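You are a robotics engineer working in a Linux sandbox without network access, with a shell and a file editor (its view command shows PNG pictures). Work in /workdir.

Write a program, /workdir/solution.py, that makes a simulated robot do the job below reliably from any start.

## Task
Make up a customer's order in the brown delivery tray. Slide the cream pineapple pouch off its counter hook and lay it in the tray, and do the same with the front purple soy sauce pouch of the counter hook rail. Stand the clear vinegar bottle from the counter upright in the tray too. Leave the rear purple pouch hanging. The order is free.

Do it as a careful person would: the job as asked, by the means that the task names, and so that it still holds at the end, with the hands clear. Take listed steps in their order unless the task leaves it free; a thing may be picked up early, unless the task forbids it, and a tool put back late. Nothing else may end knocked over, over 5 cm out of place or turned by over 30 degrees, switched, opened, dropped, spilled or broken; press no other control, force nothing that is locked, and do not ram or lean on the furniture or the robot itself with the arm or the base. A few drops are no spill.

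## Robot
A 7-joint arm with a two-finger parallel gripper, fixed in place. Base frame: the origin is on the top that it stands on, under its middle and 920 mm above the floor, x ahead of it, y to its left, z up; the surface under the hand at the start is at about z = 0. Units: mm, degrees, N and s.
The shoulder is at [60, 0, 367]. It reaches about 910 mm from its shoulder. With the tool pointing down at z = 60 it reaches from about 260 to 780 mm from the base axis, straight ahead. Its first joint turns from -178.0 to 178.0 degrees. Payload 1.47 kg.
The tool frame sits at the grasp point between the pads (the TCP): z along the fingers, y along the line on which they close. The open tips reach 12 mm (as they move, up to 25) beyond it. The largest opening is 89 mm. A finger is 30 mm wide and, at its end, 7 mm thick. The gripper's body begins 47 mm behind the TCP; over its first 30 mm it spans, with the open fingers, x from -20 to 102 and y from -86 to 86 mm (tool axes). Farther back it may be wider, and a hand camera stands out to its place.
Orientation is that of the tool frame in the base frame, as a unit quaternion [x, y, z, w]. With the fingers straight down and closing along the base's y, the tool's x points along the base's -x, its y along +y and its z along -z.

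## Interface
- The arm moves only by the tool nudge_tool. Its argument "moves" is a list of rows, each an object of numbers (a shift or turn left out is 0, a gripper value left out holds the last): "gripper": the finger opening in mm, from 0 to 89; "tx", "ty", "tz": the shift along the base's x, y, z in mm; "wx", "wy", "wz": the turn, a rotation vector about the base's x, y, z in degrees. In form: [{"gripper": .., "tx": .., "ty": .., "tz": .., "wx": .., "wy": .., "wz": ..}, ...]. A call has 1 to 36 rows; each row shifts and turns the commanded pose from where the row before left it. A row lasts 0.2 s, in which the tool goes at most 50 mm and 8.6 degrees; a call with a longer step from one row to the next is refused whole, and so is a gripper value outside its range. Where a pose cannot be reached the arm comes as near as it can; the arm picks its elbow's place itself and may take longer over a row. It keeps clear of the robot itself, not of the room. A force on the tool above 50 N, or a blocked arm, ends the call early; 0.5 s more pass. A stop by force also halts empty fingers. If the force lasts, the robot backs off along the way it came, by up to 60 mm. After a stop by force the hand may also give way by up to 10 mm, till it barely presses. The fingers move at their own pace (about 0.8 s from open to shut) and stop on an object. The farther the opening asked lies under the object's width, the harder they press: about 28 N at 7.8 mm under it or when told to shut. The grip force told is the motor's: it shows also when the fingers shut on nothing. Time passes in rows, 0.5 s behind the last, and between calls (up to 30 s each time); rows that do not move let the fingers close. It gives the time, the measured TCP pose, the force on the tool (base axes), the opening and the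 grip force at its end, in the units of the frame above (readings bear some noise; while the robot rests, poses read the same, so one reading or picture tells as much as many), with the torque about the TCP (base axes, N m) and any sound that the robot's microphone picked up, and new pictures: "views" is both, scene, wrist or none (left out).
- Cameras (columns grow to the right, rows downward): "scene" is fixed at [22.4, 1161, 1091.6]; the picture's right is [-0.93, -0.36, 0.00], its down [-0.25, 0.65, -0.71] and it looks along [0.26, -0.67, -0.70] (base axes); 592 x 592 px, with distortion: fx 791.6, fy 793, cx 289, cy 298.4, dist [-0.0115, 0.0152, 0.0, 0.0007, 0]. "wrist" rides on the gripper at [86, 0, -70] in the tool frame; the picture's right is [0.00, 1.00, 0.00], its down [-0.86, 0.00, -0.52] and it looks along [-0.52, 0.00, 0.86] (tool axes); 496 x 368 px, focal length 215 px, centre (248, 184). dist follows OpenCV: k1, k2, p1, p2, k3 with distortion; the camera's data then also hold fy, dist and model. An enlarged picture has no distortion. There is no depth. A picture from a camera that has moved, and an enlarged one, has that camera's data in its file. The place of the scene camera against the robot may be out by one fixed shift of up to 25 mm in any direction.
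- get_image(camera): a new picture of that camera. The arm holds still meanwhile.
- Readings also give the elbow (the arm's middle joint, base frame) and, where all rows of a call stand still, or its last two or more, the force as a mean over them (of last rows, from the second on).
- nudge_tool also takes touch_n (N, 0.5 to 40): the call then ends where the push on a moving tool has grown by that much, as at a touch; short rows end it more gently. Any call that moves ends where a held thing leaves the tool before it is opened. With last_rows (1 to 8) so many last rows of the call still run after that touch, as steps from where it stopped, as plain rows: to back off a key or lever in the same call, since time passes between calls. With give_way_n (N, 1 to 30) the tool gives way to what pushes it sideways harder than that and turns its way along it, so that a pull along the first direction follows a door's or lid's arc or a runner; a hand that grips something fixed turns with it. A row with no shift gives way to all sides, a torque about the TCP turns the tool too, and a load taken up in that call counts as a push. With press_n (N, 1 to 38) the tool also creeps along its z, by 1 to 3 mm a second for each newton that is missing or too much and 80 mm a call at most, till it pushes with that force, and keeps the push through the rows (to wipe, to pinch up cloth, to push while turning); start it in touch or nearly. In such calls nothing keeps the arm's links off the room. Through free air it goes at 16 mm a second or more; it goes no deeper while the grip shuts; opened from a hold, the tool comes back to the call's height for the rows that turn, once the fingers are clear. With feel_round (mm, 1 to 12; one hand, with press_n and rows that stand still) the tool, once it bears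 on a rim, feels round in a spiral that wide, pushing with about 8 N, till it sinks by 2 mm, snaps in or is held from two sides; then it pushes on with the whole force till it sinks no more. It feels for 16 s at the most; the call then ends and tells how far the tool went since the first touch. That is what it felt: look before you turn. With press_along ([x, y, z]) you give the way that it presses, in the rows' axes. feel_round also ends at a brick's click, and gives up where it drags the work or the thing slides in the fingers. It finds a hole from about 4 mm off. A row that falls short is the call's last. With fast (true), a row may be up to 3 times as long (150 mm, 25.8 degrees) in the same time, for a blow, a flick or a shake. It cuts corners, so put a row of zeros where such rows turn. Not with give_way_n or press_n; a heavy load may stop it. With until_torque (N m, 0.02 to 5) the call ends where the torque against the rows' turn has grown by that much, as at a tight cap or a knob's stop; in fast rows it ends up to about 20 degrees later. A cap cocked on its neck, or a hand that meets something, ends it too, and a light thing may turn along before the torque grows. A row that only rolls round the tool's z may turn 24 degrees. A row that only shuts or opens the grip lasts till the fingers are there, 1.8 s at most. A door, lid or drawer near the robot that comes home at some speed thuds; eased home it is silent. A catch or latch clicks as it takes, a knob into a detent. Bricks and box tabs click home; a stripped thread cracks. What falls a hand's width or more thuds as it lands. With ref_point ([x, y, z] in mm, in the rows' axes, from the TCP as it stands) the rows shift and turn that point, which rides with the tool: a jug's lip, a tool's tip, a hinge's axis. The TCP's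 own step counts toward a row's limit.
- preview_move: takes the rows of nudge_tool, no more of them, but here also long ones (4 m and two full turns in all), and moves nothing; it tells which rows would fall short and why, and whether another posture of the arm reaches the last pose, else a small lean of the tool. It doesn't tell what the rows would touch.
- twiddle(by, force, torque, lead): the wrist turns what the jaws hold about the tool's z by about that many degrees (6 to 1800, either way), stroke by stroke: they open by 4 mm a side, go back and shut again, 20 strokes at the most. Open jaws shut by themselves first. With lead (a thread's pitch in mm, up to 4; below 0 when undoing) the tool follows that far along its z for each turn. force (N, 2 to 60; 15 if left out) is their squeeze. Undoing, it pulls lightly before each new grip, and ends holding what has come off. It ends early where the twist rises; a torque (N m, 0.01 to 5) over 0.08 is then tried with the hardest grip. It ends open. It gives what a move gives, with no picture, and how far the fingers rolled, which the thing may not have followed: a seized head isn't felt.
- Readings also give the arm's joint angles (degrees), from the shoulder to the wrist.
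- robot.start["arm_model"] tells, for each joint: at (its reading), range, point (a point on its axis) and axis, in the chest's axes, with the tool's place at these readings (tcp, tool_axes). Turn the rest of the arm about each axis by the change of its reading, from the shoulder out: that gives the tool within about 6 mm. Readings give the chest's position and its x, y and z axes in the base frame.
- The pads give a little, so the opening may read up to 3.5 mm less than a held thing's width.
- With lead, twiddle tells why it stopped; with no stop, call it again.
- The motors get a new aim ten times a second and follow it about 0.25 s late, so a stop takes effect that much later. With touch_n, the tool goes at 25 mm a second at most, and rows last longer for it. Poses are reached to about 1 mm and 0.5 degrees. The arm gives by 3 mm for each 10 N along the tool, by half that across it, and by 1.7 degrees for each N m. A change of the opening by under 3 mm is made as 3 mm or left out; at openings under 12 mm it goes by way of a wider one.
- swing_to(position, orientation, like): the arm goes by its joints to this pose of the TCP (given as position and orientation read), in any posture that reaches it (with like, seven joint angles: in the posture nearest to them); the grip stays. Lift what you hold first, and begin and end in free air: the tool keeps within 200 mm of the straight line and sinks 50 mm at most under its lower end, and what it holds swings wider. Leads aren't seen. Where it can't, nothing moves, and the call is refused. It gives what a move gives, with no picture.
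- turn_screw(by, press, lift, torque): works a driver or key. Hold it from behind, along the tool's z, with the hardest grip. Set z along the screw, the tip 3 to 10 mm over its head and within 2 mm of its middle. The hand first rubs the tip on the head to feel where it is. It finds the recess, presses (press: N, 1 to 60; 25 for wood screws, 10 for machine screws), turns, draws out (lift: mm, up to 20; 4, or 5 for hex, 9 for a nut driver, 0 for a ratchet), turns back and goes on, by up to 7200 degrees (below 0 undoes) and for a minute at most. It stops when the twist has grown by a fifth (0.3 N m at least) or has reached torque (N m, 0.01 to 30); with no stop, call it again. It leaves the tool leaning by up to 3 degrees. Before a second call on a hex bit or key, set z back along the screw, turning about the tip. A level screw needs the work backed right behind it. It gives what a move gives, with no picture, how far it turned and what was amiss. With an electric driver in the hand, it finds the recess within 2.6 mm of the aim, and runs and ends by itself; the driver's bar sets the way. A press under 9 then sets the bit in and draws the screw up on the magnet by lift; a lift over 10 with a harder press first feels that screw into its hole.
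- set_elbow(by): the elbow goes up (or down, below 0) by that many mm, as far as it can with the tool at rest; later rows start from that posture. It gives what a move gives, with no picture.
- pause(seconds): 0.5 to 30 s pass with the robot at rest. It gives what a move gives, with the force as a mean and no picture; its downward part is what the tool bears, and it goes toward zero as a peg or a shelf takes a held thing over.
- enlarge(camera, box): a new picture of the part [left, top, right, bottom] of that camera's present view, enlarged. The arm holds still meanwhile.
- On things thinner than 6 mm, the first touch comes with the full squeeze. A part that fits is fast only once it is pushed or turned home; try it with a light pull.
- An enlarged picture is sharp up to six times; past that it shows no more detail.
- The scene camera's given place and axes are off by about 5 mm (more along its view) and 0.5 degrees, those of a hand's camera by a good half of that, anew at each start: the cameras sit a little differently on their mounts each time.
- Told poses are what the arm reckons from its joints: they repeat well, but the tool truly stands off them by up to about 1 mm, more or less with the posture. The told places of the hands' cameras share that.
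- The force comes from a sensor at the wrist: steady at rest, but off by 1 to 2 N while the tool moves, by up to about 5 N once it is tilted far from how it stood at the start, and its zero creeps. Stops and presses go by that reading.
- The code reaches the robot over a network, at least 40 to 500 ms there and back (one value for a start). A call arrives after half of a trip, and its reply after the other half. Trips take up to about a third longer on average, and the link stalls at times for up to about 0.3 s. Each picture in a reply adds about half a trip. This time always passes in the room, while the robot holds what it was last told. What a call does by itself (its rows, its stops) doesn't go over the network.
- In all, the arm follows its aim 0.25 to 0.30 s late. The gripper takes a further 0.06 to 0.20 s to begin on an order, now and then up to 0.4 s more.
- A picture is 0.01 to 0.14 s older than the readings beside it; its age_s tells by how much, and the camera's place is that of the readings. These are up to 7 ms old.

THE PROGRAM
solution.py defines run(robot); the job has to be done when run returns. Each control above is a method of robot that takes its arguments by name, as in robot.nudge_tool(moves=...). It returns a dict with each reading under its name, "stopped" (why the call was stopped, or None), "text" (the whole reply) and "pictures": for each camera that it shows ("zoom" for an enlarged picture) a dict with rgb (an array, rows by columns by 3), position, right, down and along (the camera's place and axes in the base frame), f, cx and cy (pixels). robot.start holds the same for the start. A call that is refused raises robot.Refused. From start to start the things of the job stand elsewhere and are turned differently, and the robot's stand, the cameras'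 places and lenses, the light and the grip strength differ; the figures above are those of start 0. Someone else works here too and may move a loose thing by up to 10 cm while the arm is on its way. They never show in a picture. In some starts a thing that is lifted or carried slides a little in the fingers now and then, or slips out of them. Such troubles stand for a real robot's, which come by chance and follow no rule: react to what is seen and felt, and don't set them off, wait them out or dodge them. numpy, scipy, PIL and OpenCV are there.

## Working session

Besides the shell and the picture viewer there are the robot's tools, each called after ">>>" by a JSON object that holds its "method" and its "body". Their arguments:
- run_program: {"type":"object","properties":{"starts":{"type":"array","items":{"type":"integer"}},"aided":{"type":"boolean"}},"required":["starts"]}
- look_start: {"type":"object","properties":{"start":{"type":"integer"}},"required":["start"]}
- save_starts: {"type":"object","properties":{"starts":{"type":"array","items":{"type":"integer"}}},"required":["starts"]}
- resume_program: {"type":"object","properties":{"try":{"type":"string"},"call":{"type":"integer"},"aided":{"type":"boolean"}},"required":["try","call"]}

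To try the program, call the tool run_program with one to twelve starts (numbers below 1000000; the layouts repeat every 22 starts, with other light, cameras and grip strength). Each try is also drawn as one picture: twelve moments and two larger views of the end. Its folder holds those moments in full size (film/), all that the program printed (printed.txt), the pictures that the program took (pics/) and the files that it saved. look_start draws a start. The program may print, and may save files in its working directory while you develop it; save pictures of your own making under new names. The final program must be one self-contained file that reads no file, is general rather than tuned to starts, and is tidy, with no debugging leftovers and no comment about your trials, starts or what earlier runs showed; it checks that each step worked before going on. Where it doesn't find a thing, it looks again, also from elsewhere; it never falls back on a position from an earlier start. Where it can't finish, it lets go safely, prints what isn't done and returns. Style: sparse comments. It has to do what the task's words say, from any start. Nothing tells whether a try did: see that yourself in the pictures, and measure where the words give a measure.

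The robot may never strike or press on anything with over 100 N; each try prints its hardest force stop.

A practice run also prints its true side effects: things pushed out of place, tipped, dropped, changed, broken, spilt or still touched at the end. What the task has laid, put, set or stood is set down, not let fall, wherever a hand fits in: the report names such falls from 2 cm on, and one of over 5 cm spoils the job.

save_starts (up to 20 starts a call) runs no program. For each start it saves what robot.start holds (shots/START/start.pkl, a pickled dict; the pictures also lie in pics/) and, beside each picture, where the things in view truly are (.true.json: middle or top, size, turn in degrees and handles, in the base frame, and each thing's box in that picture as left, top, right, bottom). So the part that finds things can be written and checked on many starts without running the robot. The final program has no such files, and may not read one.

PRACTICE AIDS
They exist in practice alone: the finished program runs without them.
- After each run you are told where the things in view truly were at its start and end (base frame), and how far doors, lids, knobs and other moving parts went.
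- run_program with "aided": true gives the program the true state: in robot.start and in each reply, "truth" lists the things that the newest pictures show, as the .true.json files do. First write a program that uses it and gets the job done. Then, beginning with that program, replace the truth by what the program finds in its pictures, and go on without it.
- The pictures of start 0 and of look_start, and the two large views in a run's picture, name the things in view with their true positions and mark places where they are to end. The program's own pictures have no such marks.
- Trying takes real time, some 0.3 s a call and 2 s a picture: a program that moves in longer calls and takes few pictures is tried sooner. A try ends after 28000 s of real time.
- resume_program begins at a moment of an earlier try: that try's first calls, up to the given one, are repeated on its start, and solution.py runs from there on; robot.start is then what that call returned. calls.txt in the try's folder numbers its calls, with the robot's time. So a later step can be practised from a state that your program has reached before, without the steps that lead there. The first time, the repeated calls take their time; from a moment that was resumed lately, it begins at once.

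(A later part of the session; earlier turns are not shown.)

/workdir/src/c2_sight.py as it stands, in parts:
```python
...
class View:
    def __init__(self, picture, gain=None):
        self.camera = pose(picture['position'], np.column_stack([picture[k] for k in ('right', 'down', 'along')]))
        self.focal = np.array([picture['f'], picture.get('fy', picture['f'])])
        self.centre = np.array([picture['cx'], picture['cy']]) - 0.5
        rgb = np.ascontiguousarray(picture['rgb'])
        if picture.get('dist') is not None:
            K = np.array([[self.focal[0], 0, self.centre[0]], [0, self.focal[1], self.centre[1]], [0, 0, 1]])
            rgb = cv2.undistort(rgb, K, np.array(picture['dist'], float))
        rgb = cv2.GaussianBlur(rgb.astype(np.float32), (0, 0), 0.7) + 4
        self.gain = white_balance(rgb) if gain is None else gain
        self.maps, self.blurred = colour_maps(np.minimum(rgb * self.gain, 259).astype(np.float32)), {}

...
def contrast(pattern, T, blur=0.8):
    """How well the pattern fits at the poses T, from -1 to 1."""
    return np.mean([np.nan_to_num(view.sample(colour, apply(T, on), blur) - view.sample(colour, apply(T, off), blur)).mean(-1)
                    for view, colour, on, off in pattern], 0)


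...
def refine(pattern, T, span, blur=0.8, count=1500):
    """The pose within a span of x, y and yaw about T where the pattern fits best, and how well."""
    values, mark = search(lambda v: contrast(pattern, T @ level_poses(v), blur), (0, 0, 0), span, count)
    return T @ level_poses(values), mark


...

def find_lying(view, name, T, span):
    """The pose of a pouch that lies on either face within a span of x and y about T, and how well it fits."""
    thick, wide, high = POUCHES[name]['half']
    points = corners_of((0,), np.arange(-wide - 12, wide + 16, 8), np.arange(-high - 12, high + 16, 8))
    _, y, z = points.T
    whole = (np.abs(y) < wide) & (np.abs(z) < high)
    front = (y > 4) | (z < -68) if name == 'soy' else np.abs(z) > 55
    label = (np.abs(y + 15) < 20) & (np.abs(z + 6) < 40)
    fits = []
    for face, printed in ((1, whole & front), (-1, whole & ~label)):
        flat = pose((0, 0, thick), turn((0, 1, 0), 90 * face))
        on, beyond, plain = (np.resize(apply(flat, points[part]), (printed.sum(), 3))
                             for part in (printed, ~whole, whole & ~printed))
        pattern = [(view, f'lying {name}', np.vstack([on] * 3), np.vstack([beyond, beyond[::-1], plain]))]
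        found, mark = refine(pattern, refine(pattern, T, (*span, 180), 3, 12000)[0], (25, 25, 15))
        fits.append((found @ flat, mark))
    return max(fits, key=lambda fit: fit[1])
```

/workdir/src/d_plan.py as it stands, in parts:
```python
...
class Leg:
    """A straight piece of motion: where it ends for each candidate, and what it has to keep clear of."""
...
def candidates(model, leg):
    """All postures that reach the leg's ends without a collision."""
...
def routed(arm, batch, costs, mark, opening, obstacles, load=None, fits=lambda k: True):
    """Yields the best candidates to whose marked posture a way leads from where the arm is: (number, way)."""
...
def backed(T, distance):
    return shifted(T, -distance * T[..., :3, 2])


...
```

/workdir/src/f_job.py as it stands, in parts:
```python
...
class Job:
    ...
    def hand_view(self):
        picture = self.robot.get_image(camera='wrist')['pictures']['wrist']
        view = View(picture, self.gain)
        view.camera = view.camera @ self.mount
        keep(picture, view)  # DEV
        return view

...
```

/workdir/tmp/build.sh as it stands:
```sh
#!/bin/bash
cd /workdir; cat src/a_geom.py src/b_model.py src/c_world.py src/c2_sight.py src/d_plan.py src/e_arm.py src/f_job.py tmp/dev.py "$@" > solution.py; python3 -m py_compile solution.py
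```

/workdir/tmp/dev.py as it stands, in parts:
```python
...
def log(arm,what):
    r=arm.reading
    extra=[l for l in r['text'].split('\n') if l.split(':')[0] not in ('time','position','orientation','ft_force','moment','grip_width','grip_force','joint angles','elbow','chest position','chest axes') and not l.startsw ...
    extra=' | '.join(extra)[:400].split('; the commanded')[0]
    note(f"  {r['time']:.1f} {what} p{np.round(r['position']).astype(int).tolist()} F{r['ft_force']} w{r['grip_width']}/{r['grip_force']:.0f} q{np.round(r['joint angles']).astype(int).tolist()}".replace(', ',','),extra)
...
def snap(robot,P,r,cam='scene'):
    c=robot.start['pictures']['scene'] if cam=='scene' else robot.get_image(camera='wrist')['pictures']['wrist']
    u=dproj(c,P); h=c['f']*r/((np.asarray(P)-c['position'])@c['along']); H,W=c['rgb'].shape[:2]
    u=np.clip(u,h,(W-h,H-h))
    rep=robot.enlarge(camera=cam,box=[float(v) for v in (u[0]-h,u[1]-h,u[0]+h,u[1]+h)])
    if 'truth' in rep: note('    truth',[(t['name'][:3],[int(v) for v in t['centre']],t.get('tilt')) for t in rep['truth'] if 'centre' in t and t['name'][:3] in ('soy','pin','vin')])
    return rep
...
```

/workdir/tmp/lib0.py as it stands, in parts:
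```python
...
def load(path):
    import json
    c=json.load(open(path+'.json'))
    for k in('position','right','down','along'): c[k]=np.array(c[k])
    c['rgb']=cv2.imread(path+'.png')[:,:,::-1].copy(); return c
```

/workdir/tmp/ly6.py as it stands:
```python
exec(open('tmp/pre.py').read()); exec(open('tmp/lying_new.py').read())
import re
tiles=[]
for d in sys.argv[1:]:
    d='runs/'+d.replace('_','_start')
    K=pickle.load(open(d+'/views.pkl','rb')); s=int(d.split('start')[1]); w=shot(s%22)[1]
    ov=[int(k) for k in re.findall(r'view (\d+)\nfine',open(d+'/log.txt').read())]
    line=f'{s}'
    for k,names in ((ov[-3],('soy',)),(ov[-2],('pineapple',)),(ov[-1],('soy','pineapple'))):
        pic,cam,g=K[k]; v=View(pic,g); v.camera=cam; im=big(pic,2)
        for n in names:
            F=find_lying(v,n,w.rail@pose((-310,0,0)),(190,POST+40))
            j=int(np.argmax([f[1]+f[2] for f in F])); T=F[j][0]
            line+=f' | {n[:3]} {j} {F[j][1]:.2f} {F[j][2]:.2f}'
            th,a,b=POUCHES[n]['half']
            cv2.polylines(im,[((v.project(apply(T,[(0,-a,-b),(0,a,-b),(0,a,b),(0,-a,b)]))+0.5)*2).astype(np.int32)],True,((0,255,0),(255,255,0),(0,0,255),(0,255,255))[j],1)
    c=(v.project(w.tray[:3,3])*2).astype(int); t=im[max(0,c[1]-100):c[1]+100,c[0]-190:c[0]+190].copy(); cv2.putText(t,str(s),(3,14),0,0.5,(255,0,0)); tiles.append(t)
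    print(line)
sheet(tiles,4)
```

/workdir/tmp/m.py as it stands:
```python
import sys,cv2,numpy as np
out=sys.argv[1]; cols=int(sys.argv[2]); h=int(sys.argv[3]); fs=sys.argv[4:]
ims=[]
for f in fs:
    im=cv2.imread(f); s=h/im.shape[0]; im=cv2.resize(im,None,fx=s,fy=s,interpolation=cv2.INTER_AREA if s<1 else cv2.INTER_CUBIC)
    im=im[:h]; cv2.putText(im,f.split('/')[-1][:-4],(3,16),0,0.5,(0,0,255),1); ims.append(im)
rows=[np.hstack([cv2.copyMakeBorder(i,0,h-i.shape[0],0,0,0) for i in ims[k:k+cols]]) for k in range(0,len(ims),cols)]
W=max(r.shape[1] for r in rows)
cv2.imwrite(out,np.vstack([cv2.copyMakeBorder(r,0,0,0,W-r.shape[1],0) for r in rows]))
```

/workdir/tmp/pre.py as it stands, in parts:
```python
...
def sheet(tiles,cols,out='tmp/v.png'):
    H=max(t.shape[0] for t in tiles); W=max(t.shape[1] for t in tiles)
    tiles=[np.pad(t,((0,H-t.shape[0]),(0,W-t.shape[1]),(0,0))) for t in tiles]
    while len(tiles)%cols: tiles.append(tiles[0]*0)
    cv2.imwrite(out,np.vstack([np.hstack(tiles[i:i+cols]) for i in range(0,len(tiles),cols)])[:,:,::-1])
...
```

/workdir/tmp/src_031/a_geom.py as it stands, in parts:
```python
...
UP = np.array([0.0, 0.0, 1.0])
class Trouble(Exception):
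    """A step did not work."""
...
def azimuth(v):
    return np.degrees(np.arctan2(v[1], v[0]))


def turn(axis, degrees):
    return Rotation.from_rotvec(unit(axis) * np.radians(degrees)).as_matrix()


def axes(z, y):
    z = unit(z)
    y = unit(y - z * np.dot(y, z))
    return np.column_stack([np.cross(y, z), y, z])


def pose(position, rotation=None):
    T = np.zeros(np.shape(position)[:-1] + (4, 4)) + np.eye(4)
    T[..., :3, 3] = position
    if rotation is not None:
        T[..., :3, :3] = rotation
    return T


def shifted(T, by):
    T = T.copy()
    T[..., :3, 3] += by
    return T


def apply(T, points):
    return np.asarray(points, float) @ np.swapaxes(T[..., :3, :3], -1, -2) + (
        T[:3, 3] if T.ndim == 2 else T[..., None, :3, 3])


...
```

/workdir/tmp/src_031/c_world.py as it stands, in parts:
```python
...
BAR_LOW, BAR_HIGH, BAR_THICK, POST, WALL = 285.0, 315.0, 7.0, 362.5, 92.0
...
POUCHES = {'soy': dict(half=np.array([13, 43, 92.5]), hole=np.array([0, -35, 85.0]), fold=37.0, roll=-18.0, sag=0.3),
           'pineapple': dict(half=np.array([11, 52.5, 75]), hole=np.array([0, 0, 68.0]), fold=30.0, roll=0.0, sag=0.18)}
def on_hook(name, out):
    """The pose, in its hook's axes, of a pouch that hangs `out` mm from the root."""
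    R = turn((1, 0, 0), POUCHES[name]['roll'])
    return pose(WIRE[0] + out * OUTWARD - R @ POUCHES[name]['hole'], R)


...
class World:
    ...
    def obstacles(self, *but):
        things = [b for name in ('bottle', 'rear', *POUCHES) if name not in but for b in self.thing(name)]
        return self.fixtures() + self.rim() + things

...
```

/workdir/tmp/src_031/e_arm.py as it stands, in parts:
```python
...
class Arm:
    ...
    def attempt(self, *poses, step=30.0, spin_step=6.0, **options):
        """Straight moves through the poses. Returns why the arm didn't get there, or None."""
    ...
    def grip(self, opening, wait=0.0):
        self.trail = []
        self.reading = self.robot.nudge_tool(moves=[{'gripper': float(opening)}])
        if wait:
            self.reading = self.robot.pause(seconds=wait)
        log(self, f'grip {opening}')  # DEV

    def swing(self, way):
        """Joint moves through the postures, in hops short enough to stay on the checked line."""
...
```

View /workdir/tmp/v.png

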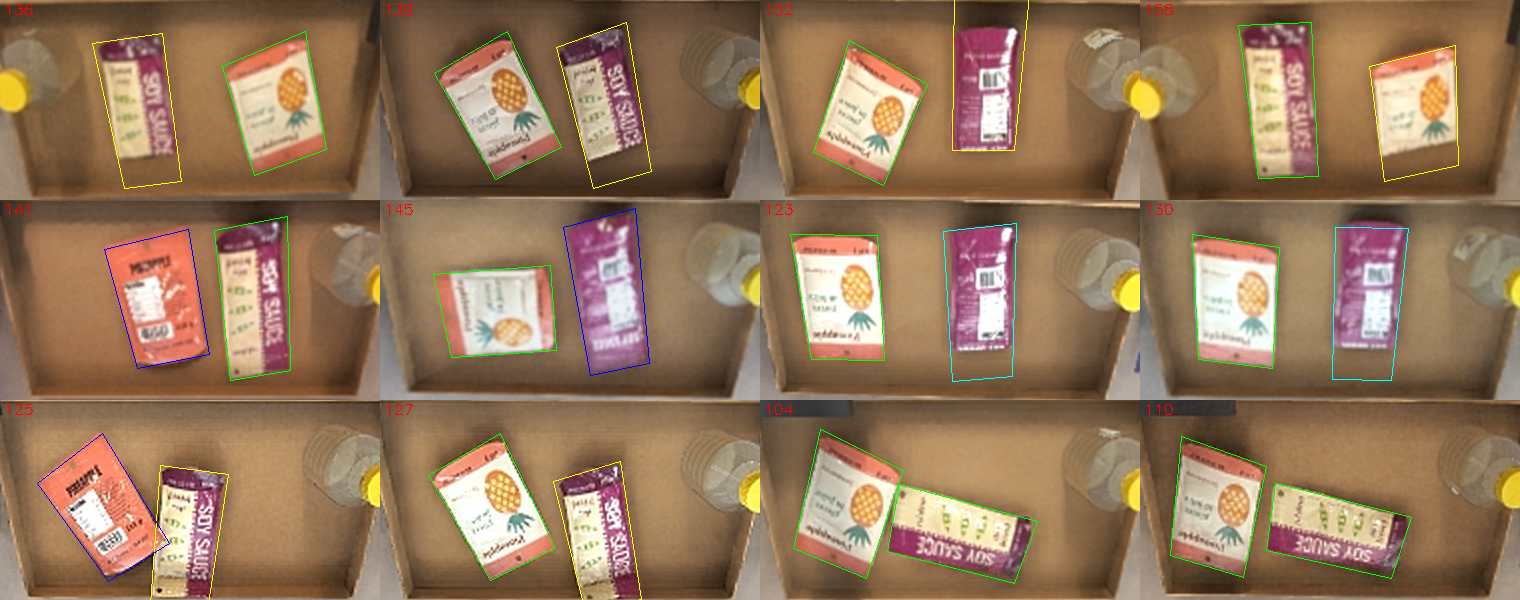

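```bash
cd /workdir && python3 - <<'E'
p='src/c2_sight.py'; s=open(p).read()
old=s[s.index('def find_lying('):]
new='''def find_lying(view, name, T, span):
    """The pose of a pouch that lies within a span of x and y about T, and how well its colours fit.

    It may lie on either face, and its flap may be tucked under it.
    """
    thick, wide, high = POUCHES[name]['half']
    points = np.random.default_rng(0).uniform(-1, 1, (3000, 3)) * (0, wide + 16, high + 16)
    _, y, z = points.T
    front = (y > 4) | (z < -68) if name == 'soy' else np.abs(z) > 55
    label = (np.abs(y + 15) < 20) & (np.abs(z + 6) < 40)
    colour, fits = f'lying {name}', []
    for (face, printed), top in product(((1, front), (-1, ~label)), (high, POUCHES[name]['fold'] + 10)):
        flat = pose((0, 0, thick), turn((0, 1, 0), 90 * face))
        whole = (np.abs(y) < wide) & (-high < z) & (z < top)
        within, beyond, coloured, plain = (apply(flat, points[part][:160])
                                           for part in (whole, ~whole & (z < top + 16), whole & printed, whole & ~printed))
        pattern = [(view, colour, coloured, beyond), (view, colour, coloured, plain), (view, 'tray', beyond, within)]
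        sparse = [(*part[:2], part[2][:25], part[3][:25]) for part in pattern]
        found, mark = refine(pattern, refine(sparse, T, (*span, 180), 3, 12000)[0], (25, 25, 15), count=500)
        fits.append((mark, found @ flat, contrast(pattern[:2], found)))
    return max(fits, key=lambda fit: fit[0])[1:]


'''
open(p,'w').write(s.replace(old,new))
p='tmp/ly6.py'; s=open(p).read()
s=s.replace("; exec(open('tmp/lying_new.py').read())","")
s=s.replace("j=int(np.argmax([f[1]+f[2] for f in F])); T=F[j][0]","T=F[0]; j=0 if T[2,0]<0 else 2").replace("{j} {F[j][1]:.2f} {F[j][2]:.2f}","{F[1]:.2f}")
s=s.replace("sheet(tiles,4)","sheet([cv2.resize(t,None,fx=0.8,fy=0.8,interpolation=cv2.INTER_AREA) for t in tiles],6)")
open(p,'w').write(s)
E
export OMP_NUM_THREADS=1; time python3 tmp/ly6.py $(ls -d runs/044* runs/031* | grep -v 134 | sed 's/runs.//;s/start//') 030_104 030_110 030_113 030_114 030_115 030_117 030_118 | paste - -
```

```text
121 | soy -0.00 | pin 0.12 | soy 0.82 | pin 0.81	122 | soy 0.01 | pin 0.13 | soy 0.79 | pin 0.82
123 | soy 0.00 | pin 0.06 | soy 0.73 | pin 0.85	124 | soy -0.00 | pin 0.15 | soy 0.79 | pin 0.81
125 | soy -0.00 | pin 0.07 | soy 0.79 | pin 0.80	126 | soy 0.01 | pin 0.08 | soy 0.81 | pin 0.86
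127 | soy -0.00 | pin 0.07 | soy 0.77 | pin 0.84	128 | soy -0.00 | pin 0.06 | soy 0.78 | pin 0.82
129 | soy -0.00 | pin 0.10 | soy 0.80 | pin 0.89	130 | soy -0.00 | pin 0.06 | soy 0.73 | pin 0.85
131 | soy 0.00 | pin 0.11 | soy 0.74 | pin 0.83	132 | soy 0.00 | pin 0.07 | soy 0.83 | pin 0.78
133 | soy 0.00 | pin 0.08 | soy 0.82 | pin 0.88	135 | soy 0.00 | pin 0.04 | soy 0.82 | pin 0.86
136 | soy 0.00 | pin 0.05 | soy 0.80 | pin 0.81	138 | soy -0.00 | pin 0.12 | soy 0.82 | pin 0.87
139 | soy 0.00 | pin 0.02 | soy 0.83 | pin 0.88	141 | soy -0.00 | pin 0.14 | soy 0.73 | pin 0.78
145 | soy 0.00 | pin 0.13 | soy 0.75 | pin 0.79	152 | soy -0.00 | pin 0.06 | soy 0.72 | pin 0.83
158 | soy 0.00 | pin 0.12 | soy 0.82 | pin 0.76	167 | soy 0.00 | pin 0.13 | soy 0.72 | pin 0.84
174 | soy 0.00 | pin 0.12 | soy 0.74 | pin 0.83	104 | soy 0.00 | pin 0.14 | soy 0.77 | pin 0.84
110 | soy 0.00 | pin 0.14 | soy 0.76 | pin 0.84	113 | soy 0.00 | pin 0.14 | soy 0.71 | pin 0.87
114 | soy 0.00 | pin 0.04 | soy 0.79 | pin 0.81	115 | soy 0.00 | pin 0.10 | soy 0.72 | pin 0.78
117 | soy 0.00 | pin 0.04 | soy 0.75 | pin 0.87	118 | soy -0.00 | pin 0.03 | soy 0.58 | pin 0.71
real	2m50.870s
user	2m48.081s
sys	0m0.357s
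```

View /workdir/tmp/v.png

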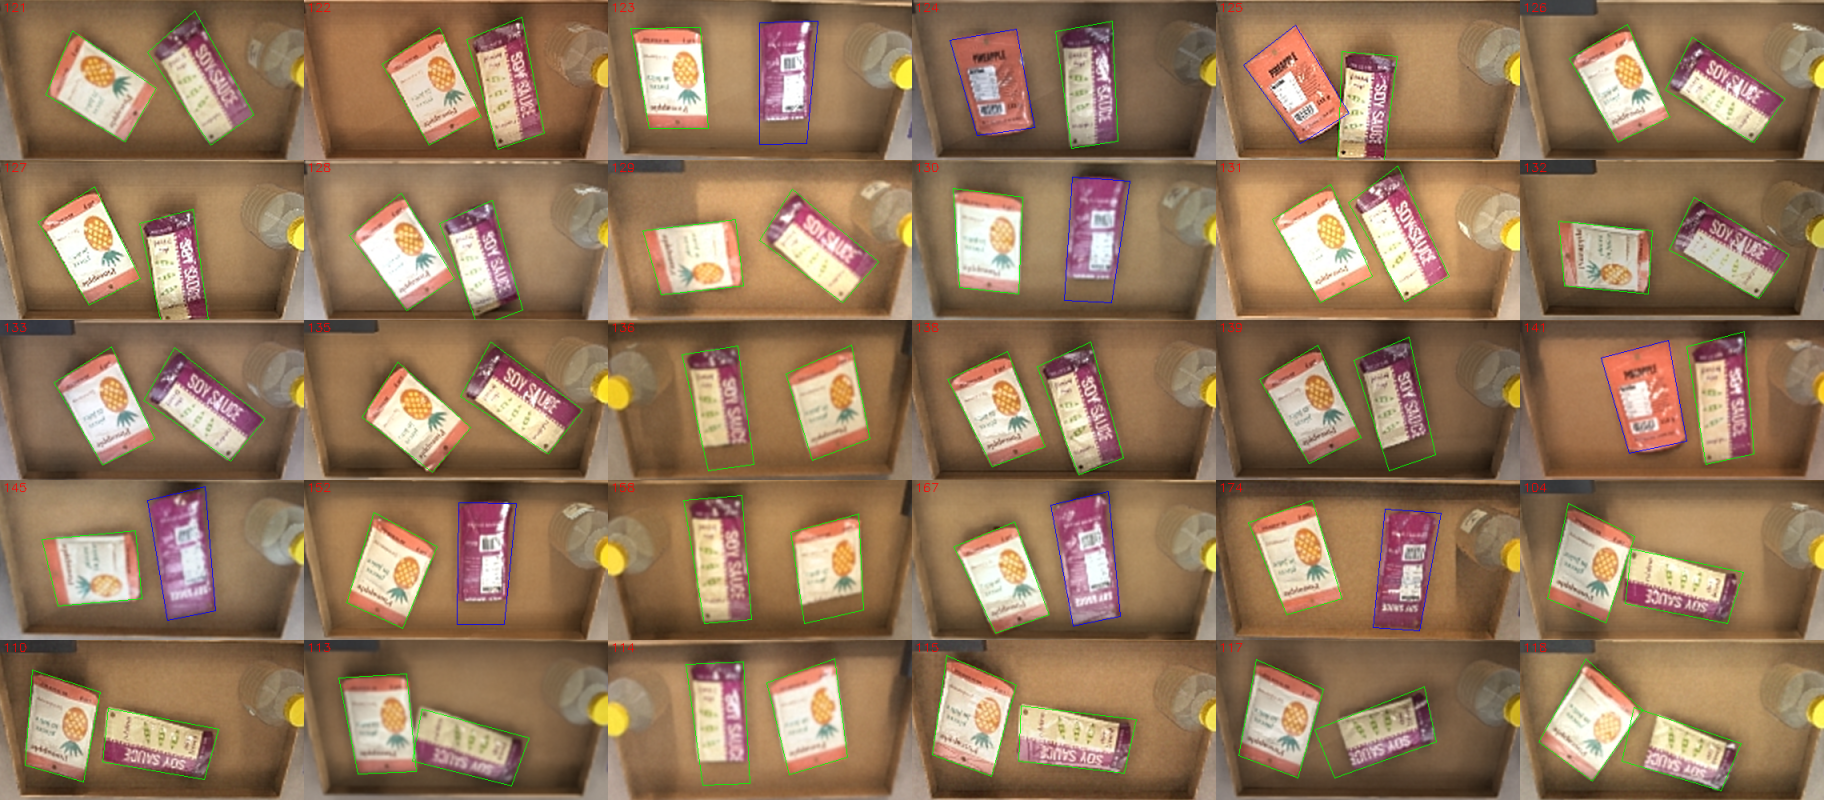

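```bash
cd /workdir && cat > tmp/x_fault.py <<'E'

import os,re
_run=run
def run(robot):
    key=tuple(np.round(robot.start['pictures']['scene']['position'],0))
    fault=FAULTS.get(key); print('FAULT',fault); done=[]
    carry,lay,move,unhook=Arm.carry,Job.lay,Arm.move,Job.unhook
    state={}
    def drop(arm):
        done.append(1); arm.reading=robot.nudge_tool(moves=[{'gripper':arm.width+9.0}]); arm.reading=robot.pause(seconds=1); arm.reading=robot.nudge_tool(moves=[{'gripper':0.0}])
    def my_unhook(self,name):
        state['name']=name
        return unhook(self,name)
    def my_carry(self,*poses,**o):
        if not done and fault=='bottle slip' and o.get('step')==20:
            carry(self,*poses[:2],**o); drop(self); poses=poses[2:]
        if not done and fault==f"{state.get('name')} stop" and o.get('step')==4:
            carry(self,*poses[:2],**o); done.append(1); raise Trouble('injected stop')
        if not done and fault==f"{state.get('name')} slide slip" and o.get('step')==4:
            carry(self,*poses[:2],**o); drop(self); poses=poses[2:]
        carry(self,*poses,**o)
    def my_move(self,*poses,**o):
        if not done and (fault=='bottle miss' and o.get('touch_n')==8 or fault==f"{state.get('name')} miss" and o.get('touch_n')==10):
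            done.append(1); poses=[backed(poses[0],65)]
        move(self,*poses,**o)
    def my_lay(self,name,held):
        if not done and fault==f'{name} slip': drop(self.arm)
        if not done and fault==f'{name} late slip':
            self.arm.move(shifted(self.arm.pose,-60*self.world.rail[:3,0]-70*UP)); drop(self.arm)
        if not done and fault==f'{name} no way': done.append(1); raise Trouble('injected no way')
        lay(self,name,held)
    Arm.carry,Job.lay,Arm.move,Job.unhook=my_carry,my_lay,my_move,my_unhook
    _run(robot)
E
cat > tmp/faults.py <<'E'
import sys,json,numpy as np
F={}
for a in sys.argv[1:]:
    s,f=a.split('='); F[tuple(np.round(json.load(open(f'shots/{s}/pics/000_scene.json'))['position'],0).tolist())]=f.replace('_',' ')
open('tmp/x_faults.py','w').write(f'\nFAULTS={F}\n')
E
python3 tmp/faults.py 224=bottle_slip 229=soy_slip 244=pineapple_slip 256=soy_miss 246=pineapple_stop 221=bottle_miss 248=soy_no_way 201=soy_slide_slip; tmp/build.sh tmp/x_fault.py tmp/x_faults.py
```

```text
(no output)
```

>>> {"method": "run_program", "body": {"starts": [224,229,244,256,246,221,248,201]}}

```text
start 224: the program ran to its end; ended at 255 s after 157 calls; force stops 0; side effects: vinegar bottle tipped; vinegar bottle was dropped, not set down; picture: runs/050_start224/film.png
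truly, at the start (base frame, mm): soy sauce pouch middle [53.0, 558.0, 194.0], turned 1.0 degrees; delivery tray top [330.0, 290.0, 4.0], turned 90.0 degrees; pineapple pouch middle [360.0, 594.0, 216.0], turned 1.0 degrees; vinegar bottle middle [730.0, 460.0, 94.0], turned 2.0 degrees; first counter hook middle [60.0, 536.0, 294.0], turned 0.0 degrees; third counter hook middle [360.0, 536.0, 294.0], turned 0.0 degrees; soy sauce pouch middle [53.0, 593.0, 192.0], turned 2.0 degrees
truly, at the end (base frame, mm): soy sauce pouch middle [447.0, 281.0, 13.0]; delivery tray top [330.0, 290.0, 4.0], turned 90.0 degrees; pineapple pouch middle [235.0, 277.0, 11.0]; vinegar bottle middle [708.0, 572.0, 34.0], turned 39.0 degrees
FAULT bottle slip
The vinegar bottle: it slipped out of the fingers.
Not done: the vinegar bottle isn't seen in the tray.

start 229: the program ran to its end; ended at 179 s after 107 calls; force stops 0; side effects: none; picture: runs/050_start229/film.png
truly, at the start (base frame, mm): soy sauce pouch middle [508.0, 697.0, 194.0], turned -89.0 degrees; delivery tray top [240.0, 420.0, 4.0], turned 0.0 degrees; pineapple pouch middle [544.0, 390.0, 216.0], turned -89.0 degrees; vinegar bottle middle [336.0, 111.0, 94.0], turned -84.0 degrees; third counter hook middle [486.0, 390.0, 294.0], turned -90.0 degrees; bottle cap middle [336.0, 111.0, 183.0], turned -84.0 degrees; delivery tray middle [240.0, 420.0, 20.0], turned 0.0 degrees; first counter hook middle [486.0, 690.0, 294.0], turned -90.0 degrees
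truly, at the end (base frame, mm): soy sauce pouch middle [327.0, 821.0, 11.0]; delivery tray top [240.0, 420.0, 4.0], turned 0.0 degrees; pineapple pouch middle [239.0, 450.0, 11.0]; vinegar bottle middle [189.0, 587.0, 98.0], turned -84.0 degrees; bottle cap middle [189.0, 587.0, 187.0], turned -84.0 degrees; third counter hook middle [486.0, 391.0, 295.0], turned -90.0 degrees
FAULT soy slip
The front soy sauce pouch: it slipped out of the fingers.
Not done: the front soy sauce pouch isn't seen in the tray.

start 244: the program ran to its end; ended at 185 s after 107 calls; force stops 0; side effects: none; picture: runs/050_start244/film.png
truly, at the start (base frame, mm): soy sauce pouch middle [508.0, 697.0, 194.0], turned -89.0 degrees; delivery tray top [240.0, 420.0, 4.0], turned 0.0 degrees; pineapple pouch middle [544.0, 390.0, 216.0], turned -89.0 degrees; vinegar bottle middle [482.0, 226.0, 94.0], turned -89.0 degrees; delivery tray middle [240.0, 420.0, 20.0], turned 0.0 degrees
truly, at the end (base frame, mm): soy sauce pouch middle [235.0, 500.0, 13.0]; delivery tray top [240.0, 420.0, 4.0], turned 0.0 degrees; pineapple pouch middle [253.0, 403.0, 12.0]; vinegar bottle middle [186.0, 591.0, 98.0], turned -91.0 degrees; bottle cap middle [186.0, 591.0, 187.0], turned -91.0 degrees; third counter hook middle [486.0, 388.0, 295.0], turned -90.0 degrees
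FAULT pineapple slip
The pineapple pouch: it slipped out of the fingers.
The order is made up.

start 256: the program ran to its end; ended at 247 s after 134 calls; force stops 0; side effects: none; picture: runs/050_start256/film.png
truly, at the start (base frame, mm): soy sauce pouch middle [508.0, 697.0, 194.0], turned -89.0 degrees; delivery tray top [240.0, 420.0, 4.0], turned 0.0 degrees; pineapple pouch middle [544.0, 390.0, 216.0], turned -89.0 degrees; vinegar bottle middle [452.0, 128.0, 94.0], turned -116.0 degrees; third counter hook middle [486.0, 390.0, 294.0], turned -90.0 degrees; bottle cap middle [452.0, 128.0, 183.0], turned -116.0 degrees
truly, at the end (base frame, mm): soy sauce pouch middle [237.0, 486.0, 13.0]; delivery tray top [240.0, 420.0, 4.0], turned 0.0 degrees; pineapple pouch middle [227.0, 344.0, 11.0]; vinegar bottle middle [183.0, 596.0, 98.0], turned -116.0 degrees; bottle cap middle [183.0, 596.0, 187.0], turned -116.0 degrees; third counter hook middle [486.0, 390.0, 295.0], turned -90.0 degrees
FAULT soy miss
The front soy sauce pouch: the fingers missed it.
The order is made up.

start 246: the program ran to its end; ended at 264 s after 138 calls; force stops 0; side effects: none; picture: runs/050_start246/film.png
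truly, at the start (base frame, mm): soy sauce pouch middle [53.0, 558.0, 194.0], turned 1.0 degrees; delivery tray top [330.0, 290.0, 4.0], turned 90.0 degrees; pineapple pouch middle [360.0, 594.0, 216.0], turned 1.0 degrees; vinegar bottle middle [730.0, 460.0, 94.0], turned 2.0 degrees; third counter hook middle [360.0, 536.0, 294.0], turned 0.0 degrees; delivery tray middle [330.0, 290.0, 20.0], turned 90.0 degrees; bottle cap middle [730.0, 460.0, 183.0], turned 2.0 degrees; first counter hook middle [60.0, 536.0, 294.0], turned 0.0 degrees
truly, at the end (base frame, mm): soy sauce pouch middle [386.0, 298.0, 12.0]; delivery tray top [330.0, 290.0, 4.0], turned 90.0 degrees; pineapple pouch middle [215.0, 277.0, 11.0]; vinegar bottle middle [500.0, 240.0, 98.0], turned 62.0 degrees; bottle cap middle [500.0, 240.0, 187.0], turned 62.0 degrees; third counter hook middle [361.0, 536.0, 295.0], turned 0.0 degrees
FAULT pineapple stop
The pineapple pouch: injected stop.
The order is made up.

start 221: the program ran to its end; ended at 210 s after 127 calls; force stops 0; side effects: none; picture: runs/050_start221/film.png
truly, at the start (base frame, mm): soy sauce pouch middle [508.0, 597.0, 194.0], turned -89.0 degrees; delivery tray top [240.0, 320.0, 4.0], turned 0.0 degrees; pineapple pouch middle [544.0, 290.0, 216.0], turned -89.0 degrees; vinegar bottle middle [531.0, 59.0, 94.0], turned 50.0 degrees; third counter hook middle [486.0, 290.0, 294.0], turned -90.0 degrees; first counter hook middle [486.0, 590.0, 294.0], turned -90.0 degrees; soy sauce pouch middle [543.0, 597.0, 192.0], turned -88.0 degrees; bottle cap middle [531.0, 59.0, 183.0], turned 50.0 degrees; delivery tray middle [240.0, 320.0, 20.0], turned 0.0 degrees
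truly, at the end (base frame, mm): soy sauce pouch middle [251.0, 411.0, 13.0]; delivery tray top [240.0, 320.0, 4.0], turned 0.0 degrees; pineapple pouch middle [247.0, 213.0, 11.0]; vinegar bottle middle [188.0, 494.0, 98.0], turned 51.0 degrees; bottle cap middle [188.0, 494.0, 187.0], turned 51.0 degrees; third counter hook middle [486.0, 291.0, 295.0], turned -90.0 degrees
FAULT bottle miss
The vinegar bottle: the fingers missed its cap.
The order is made up.

start 248: the program ran to its end; ended at 209 s after 103 calls; force stops 0; side effects: none; picture: runs/050_start248/film.png
truly, at the start (base frame, mm): soy sauce pouch middle [508.0, 697.0, 194.0], turned -89.0 degrees; delivery tray top [240.0, 420.0, 4.0], turned 0.0 degrees; pineapple pouch middle [544.0, 390.0, 216.0], turned -89.0 degrees; vinegar bottle middle [493.0, 117.0, 94.0], turned 86.0 degrees; third counter hook middle [486.0, 390.0, 294.0], turned -90.0 degrees; bottle cap middle [493.0, 117.0, 183.0], turned 85.0 degrees; delivery tray middle [240.0, 420.0, 20.0], turned 0.0 degrees; first counter hook middle [486.0, 690.0, 294.0], turned -90.0 degrees
truly, at the end (base frame, mm): soy sauce pouch middle [316.0, 710.0, 11.0]; delivery tray top [240.0, 420.0, 4.0], turned 0.0 degrees; pineapple pouch middle [255.0, 486.0, 11.0]; vinegar bottle middle [185.0, 594.0, 98.0], turned 85.0 degrees; bottle cap middle [185.0, 594.0, 187.0], turned 85.0 degrees; third counter hook middle [486.0, 388.0, 295.0], turned -90.0 degrees
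FAULT soy no way
The front soy sauce pouch: injected no way.
Not done: the front soy sauce pouch isn't seen in the tray.

start 201: the program ran to its end; ended at 201 s after 110 calls; force stops 0; side effects: none; picture: runs/050_start201/film.png
truly, at the start (base frame, mm): soy sauce pouch middle [508.0, 597.0, 194.0], turned -89.0 degrees; delivery tray top [240.0, 320.0, 4.0], turned 0.0 degrees; pineapple pouch middle [544.0, 290.0, 216.0], turned -89.0 degrees; vinegar bottle middle [489.0, -132.0, 94.0], turned 163.0 degrees; bottle cap middle [489.0, -132.0, 183.0], turned 162.0 degrees; third counter hook middle [486.0, 290.0, 294.0], turned -90.0 degrees; spare hook middle [237.0, -76.0, 9.0], turned 36.0 degrees; spare hook middle [246.0, -168.0, 9.0], turned 40.0 degrees; peanut bag middle [199.0, 0.0, 10.0], turned -92.0 degrees
truly, at the end (base frame, mm): soy sauce pouch middle [237.0, 414.0, 13.0]; delivery tray top [240.0, 320.0, 4.0], turned 0.0 degrees; pineapple pouch middle [243.0, 266.0, 11.0]; vinegar bottle middle [184.0, 490.0, 98.0], turned 162.0 degrees; bottle cap middle [184.0, 490.0, 187.0], turned 162.0 degrees; third counter hook middle [486.0, 290.0, 295.0], turned -90.0 degrees
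truly, parts that move: shop scale tare button slides from 0 (shut) to 2 (open) mm: -0 at the start, -0 to -0 on the way, -0 at the end
FAULT soy slide slip
The order is made up.
```

```bash
cd /workdir && for s in 229 248; do grep "^lying soy" runs/050_start$s/log.txt | tail -1; tail -2 runs/050_start$s/calls.txt; done
cat > tmp/x_pick.py <<'E'
def run(robot):
    job=Job(robot); arm=job.arm; w=job.world
    w.rail=pose((584,407.5,0)); w.tray=pose((240,420,0)); w.bottle=pose((186,590,0))
    for n,y in (('soy',690),('pineapple',390)): w.hooks[n]=pose((572,y,0))
    w.rear=w.hooks['soy']@on_hook('soy',29)
    name='soy'
    view=job.hand_view(); flat,mark=find_lying(view,name,w.rail@pose((-310,0,0)),(190,POST+100)); print(flat[:3,3],azimuth(flat[:3,2]),flat[2,0],mark)
    def film(label): robot.enlarge(camera='wrist',box=[110,70,386,346]); log(arm,'film '+label)
    along=flat[:3,2]; high=POUCHES[name]['half'][2]
    tips=apply(flat,(0,0,high-25))*(1,1,0)
    grips=np.array([pose(tips+25*UP,axes(-UP,f*along)) for f in (-1,1)])
    obs=w.obstacles()
    b=candidates(arm.model,Leg(shifted(grips,50*UP),56,obs)).mark()
    arm.grip(56)
    i,way=next(routed(arm,b,np.zeros(2),0,56,obs)); arm.swing(way); film('over')
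    print(arm.attempt(shifted(grips[i],-10*UP),step=3,touch_n=4),arm.pose[2,3],arm.reading['ft_force']); film('down')
    T=arm.pose
    arm.reading=robot.nudge_tool(moves=[{'gripper':30.0,'tz':2.0},{'tz':1.0},{'tz':1.0}]); film('half'); print(arm.reading['ft_force'])
    arm.grip(0,wait=0.6); film('shut'); print(arm.width,arm.reading['ft_force'])
    arm.move(shifted(T,70*UP-15*along),step=10); film('up'); print(arm.width)
    arm.move(shifted(T,190*UP-100*along),step=10); film('hang'); print(arm.width,arm.reading['ft_force'])
    snap(robot,arm.pose[:3,3]-70*UP,150)
E
tmp/build.sh tmp/x_pick.py
```

```text
lying soy 0.53 [315.4 775.6  13. ] [13.2 -9.1 -0. ]
106 178.1 s get_image
107 179.1 s get_image
lying soy 0.48 [372.5 733.1  13. ] [ 4.8 -4.9 -0. ]
102 207.6 s get_image
103 209.0 s get_image
```

>>> {"method": "resume_program", "body": {"try": "050_start248", "call": 103}}

```text
start 248: the program crashed; ended at 213 s after 2 calls; force stops 0; side effects: none; picture: runs/051_start248/film.png
truly, at the start (base frame, mm): soy sauce pouch middle [508.0, 697.0, 194.0], turned -89.0 degrees; delivery tray top [240.0, 420.0, 4.0], turned 0.0 degrees; pineapple pouch middle [544.0, 390.0, 216.0], turned -89.0 degrees; vinegar bottle middle [493.0, 117.0, 94.0], turned 86.0 degrees; third counter hook middle [486.0, 390.0, 294.0], turned -90.0 degrees; bottle cap middle [493.0, 117.0, 183.0], turned 85.0 degrees; delivery tray middle [240.0, 420.0, 20.0], turned 0.0 degrees; first counter hook middle [486.0, 690.0, 294.0], turned -90.0 degrees
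truly, at the end (base frame, mm): soy sauce pouch middle [316.0, 710.0, 11.0]; delivery tray top [240.0, 420.0, 4.0], turned 0.0 degrees; pineapple pouch middle [255.0, 486.0, 11.0]; vinegar bottle middle [185.0, 594.0, 98.0], turned 85.0 degrees; bottle cap middle [185.0, 594.0, 187.0], turned 85.0 degrees; third counter hook middle [486.0, 388.0, 295.0], turned -90.0 degrees
[371.8 736.3  13. ] 72.4514525353737 -1.0000000000000002 0.48741347
Traceback (most recent call last):
  File "solution.py", line 1437, in run
    i,way=next(routed(arm,b,np.zeros(2),0,56,obs)); arm.swing(way); film('over')
          ~~~~^^^^^^^^^^^^^^^^^^^^^^^^^^^^^^^^^^^^
StopIteration
```

>>> {"method": "resume_program", "body": {"try": "050_start229", "call": 107}}

```text
start 229: the program crashed; ended at 182 s after 2 calls; force stops 0; side effects: none; picture: runs/052_start229/film.png
truly, at the start (base frame, mm): soy sauce pouch middle [508.0, 697.0, 194.0], turned -89.0 degrees; delivery tray top [240.0, 420.0, 4.0], turned 0.0 degrees; pineapple pouch middle [544.0, 390.0, 216.0], turned -89.0 degrees; vinegar bottle middle [336.0, 111.0, 94.0], turned -84.0 degrees; third counter hook middle [486.0, 390.0, 294.0], turned -90.0 degrees; bottle cap middle [336.0, 111.0, 183.0], turned -84.0 degrees; delivery tray middle [240.0, 420.0, 20.0], turned 0.0 degrees; first counter hook middle [486.0, 690.0, 294.0], turned -90.0 degrees
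truly, at the end (base frame, mm): soy sauce pouch middle [327.0, 821.0, 11.0]; delivery tray top [240.0, 420.0, 4.0], turned 0.0 degrees; pineapple pouch middle [239.0, 450.0, 11.0]; vinegar bottle middle [189.0, 587.0, 98.0], turned -84.0 degrees; bottle cap middle [189.0, 587.0, 187.0], turned -84.0 degrees; third counter hook middle [486.0, 391.0, 295.0], turned -90.0 degrees
[377.1 793.6  13. ] 64.39046421280607 -1.0 0.6713842
Traceback (most recent call last):
  File "solution.py", line 1437, in run
    i,way=next(routed(arm,b,np.zeros(2),0,56,obs)); arm.swing(way); film('over')
          ~~~~^^^^^^^^^^^^^^^^^^^^^^^^^^^^^^^^^^^^
StopIteration
```

```bash
cd /workdir && python3 tmp/m.py tmp/v.png 2 600 $(ls runs/051_start248/pics/*wrist.png | tail -1) $(ls runs/052_start229/pics/*wrist.png | tail -1)
```

```text
(no output)
```

View /workdir/tmp/v.png

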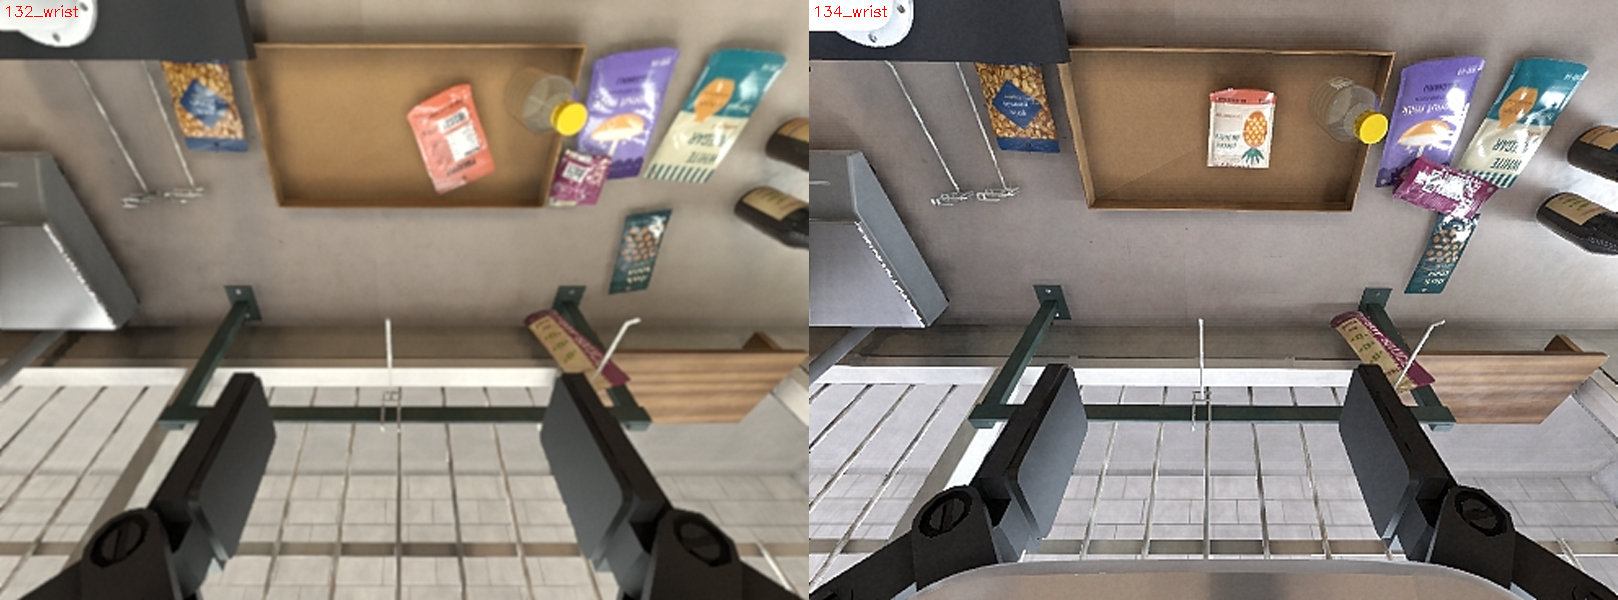

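```bash
cd /workdir && tmp/build.sh && cat tmp/sum.py | head -30
```

```text
import sys,glob,re
for d in sorted(glob.glob(f'/workdir/runs/{sys.argv[1]}_start*'),key=lambda d:int(d.split('start')[1])):
    L=open(d+'/log.txt').read().split('\n'); out=[]
    for l in L:
        if re.search(r'TROUBLE|MOVED|REFUSED|PREVIEW|stand|True|CLING|RETRY|LOST',l): out.append(l.strip()[:170])
        elif re.search(r'\] \S',l.split(' q[')[-1]) and ' q[' in l: out.append(re.sub(r' q\[.*?\]','',l.strip())[:200])
    W=[float(m.group(1)) for l in L for m in [re.search(r' w([\d.]+)/(\d+)',l)] if m and int(m.group(2))>8]
    W=[w for i,w in enumerate(W) if i==0 or abs(w-W[i-1])>0.35]
    print(d.split('/')[-1],'w',W,*['\n     '+o for o in out if 'touch' not in o or len(sys.argv)>2], open(d+'/printed.txt').read().strip())
```

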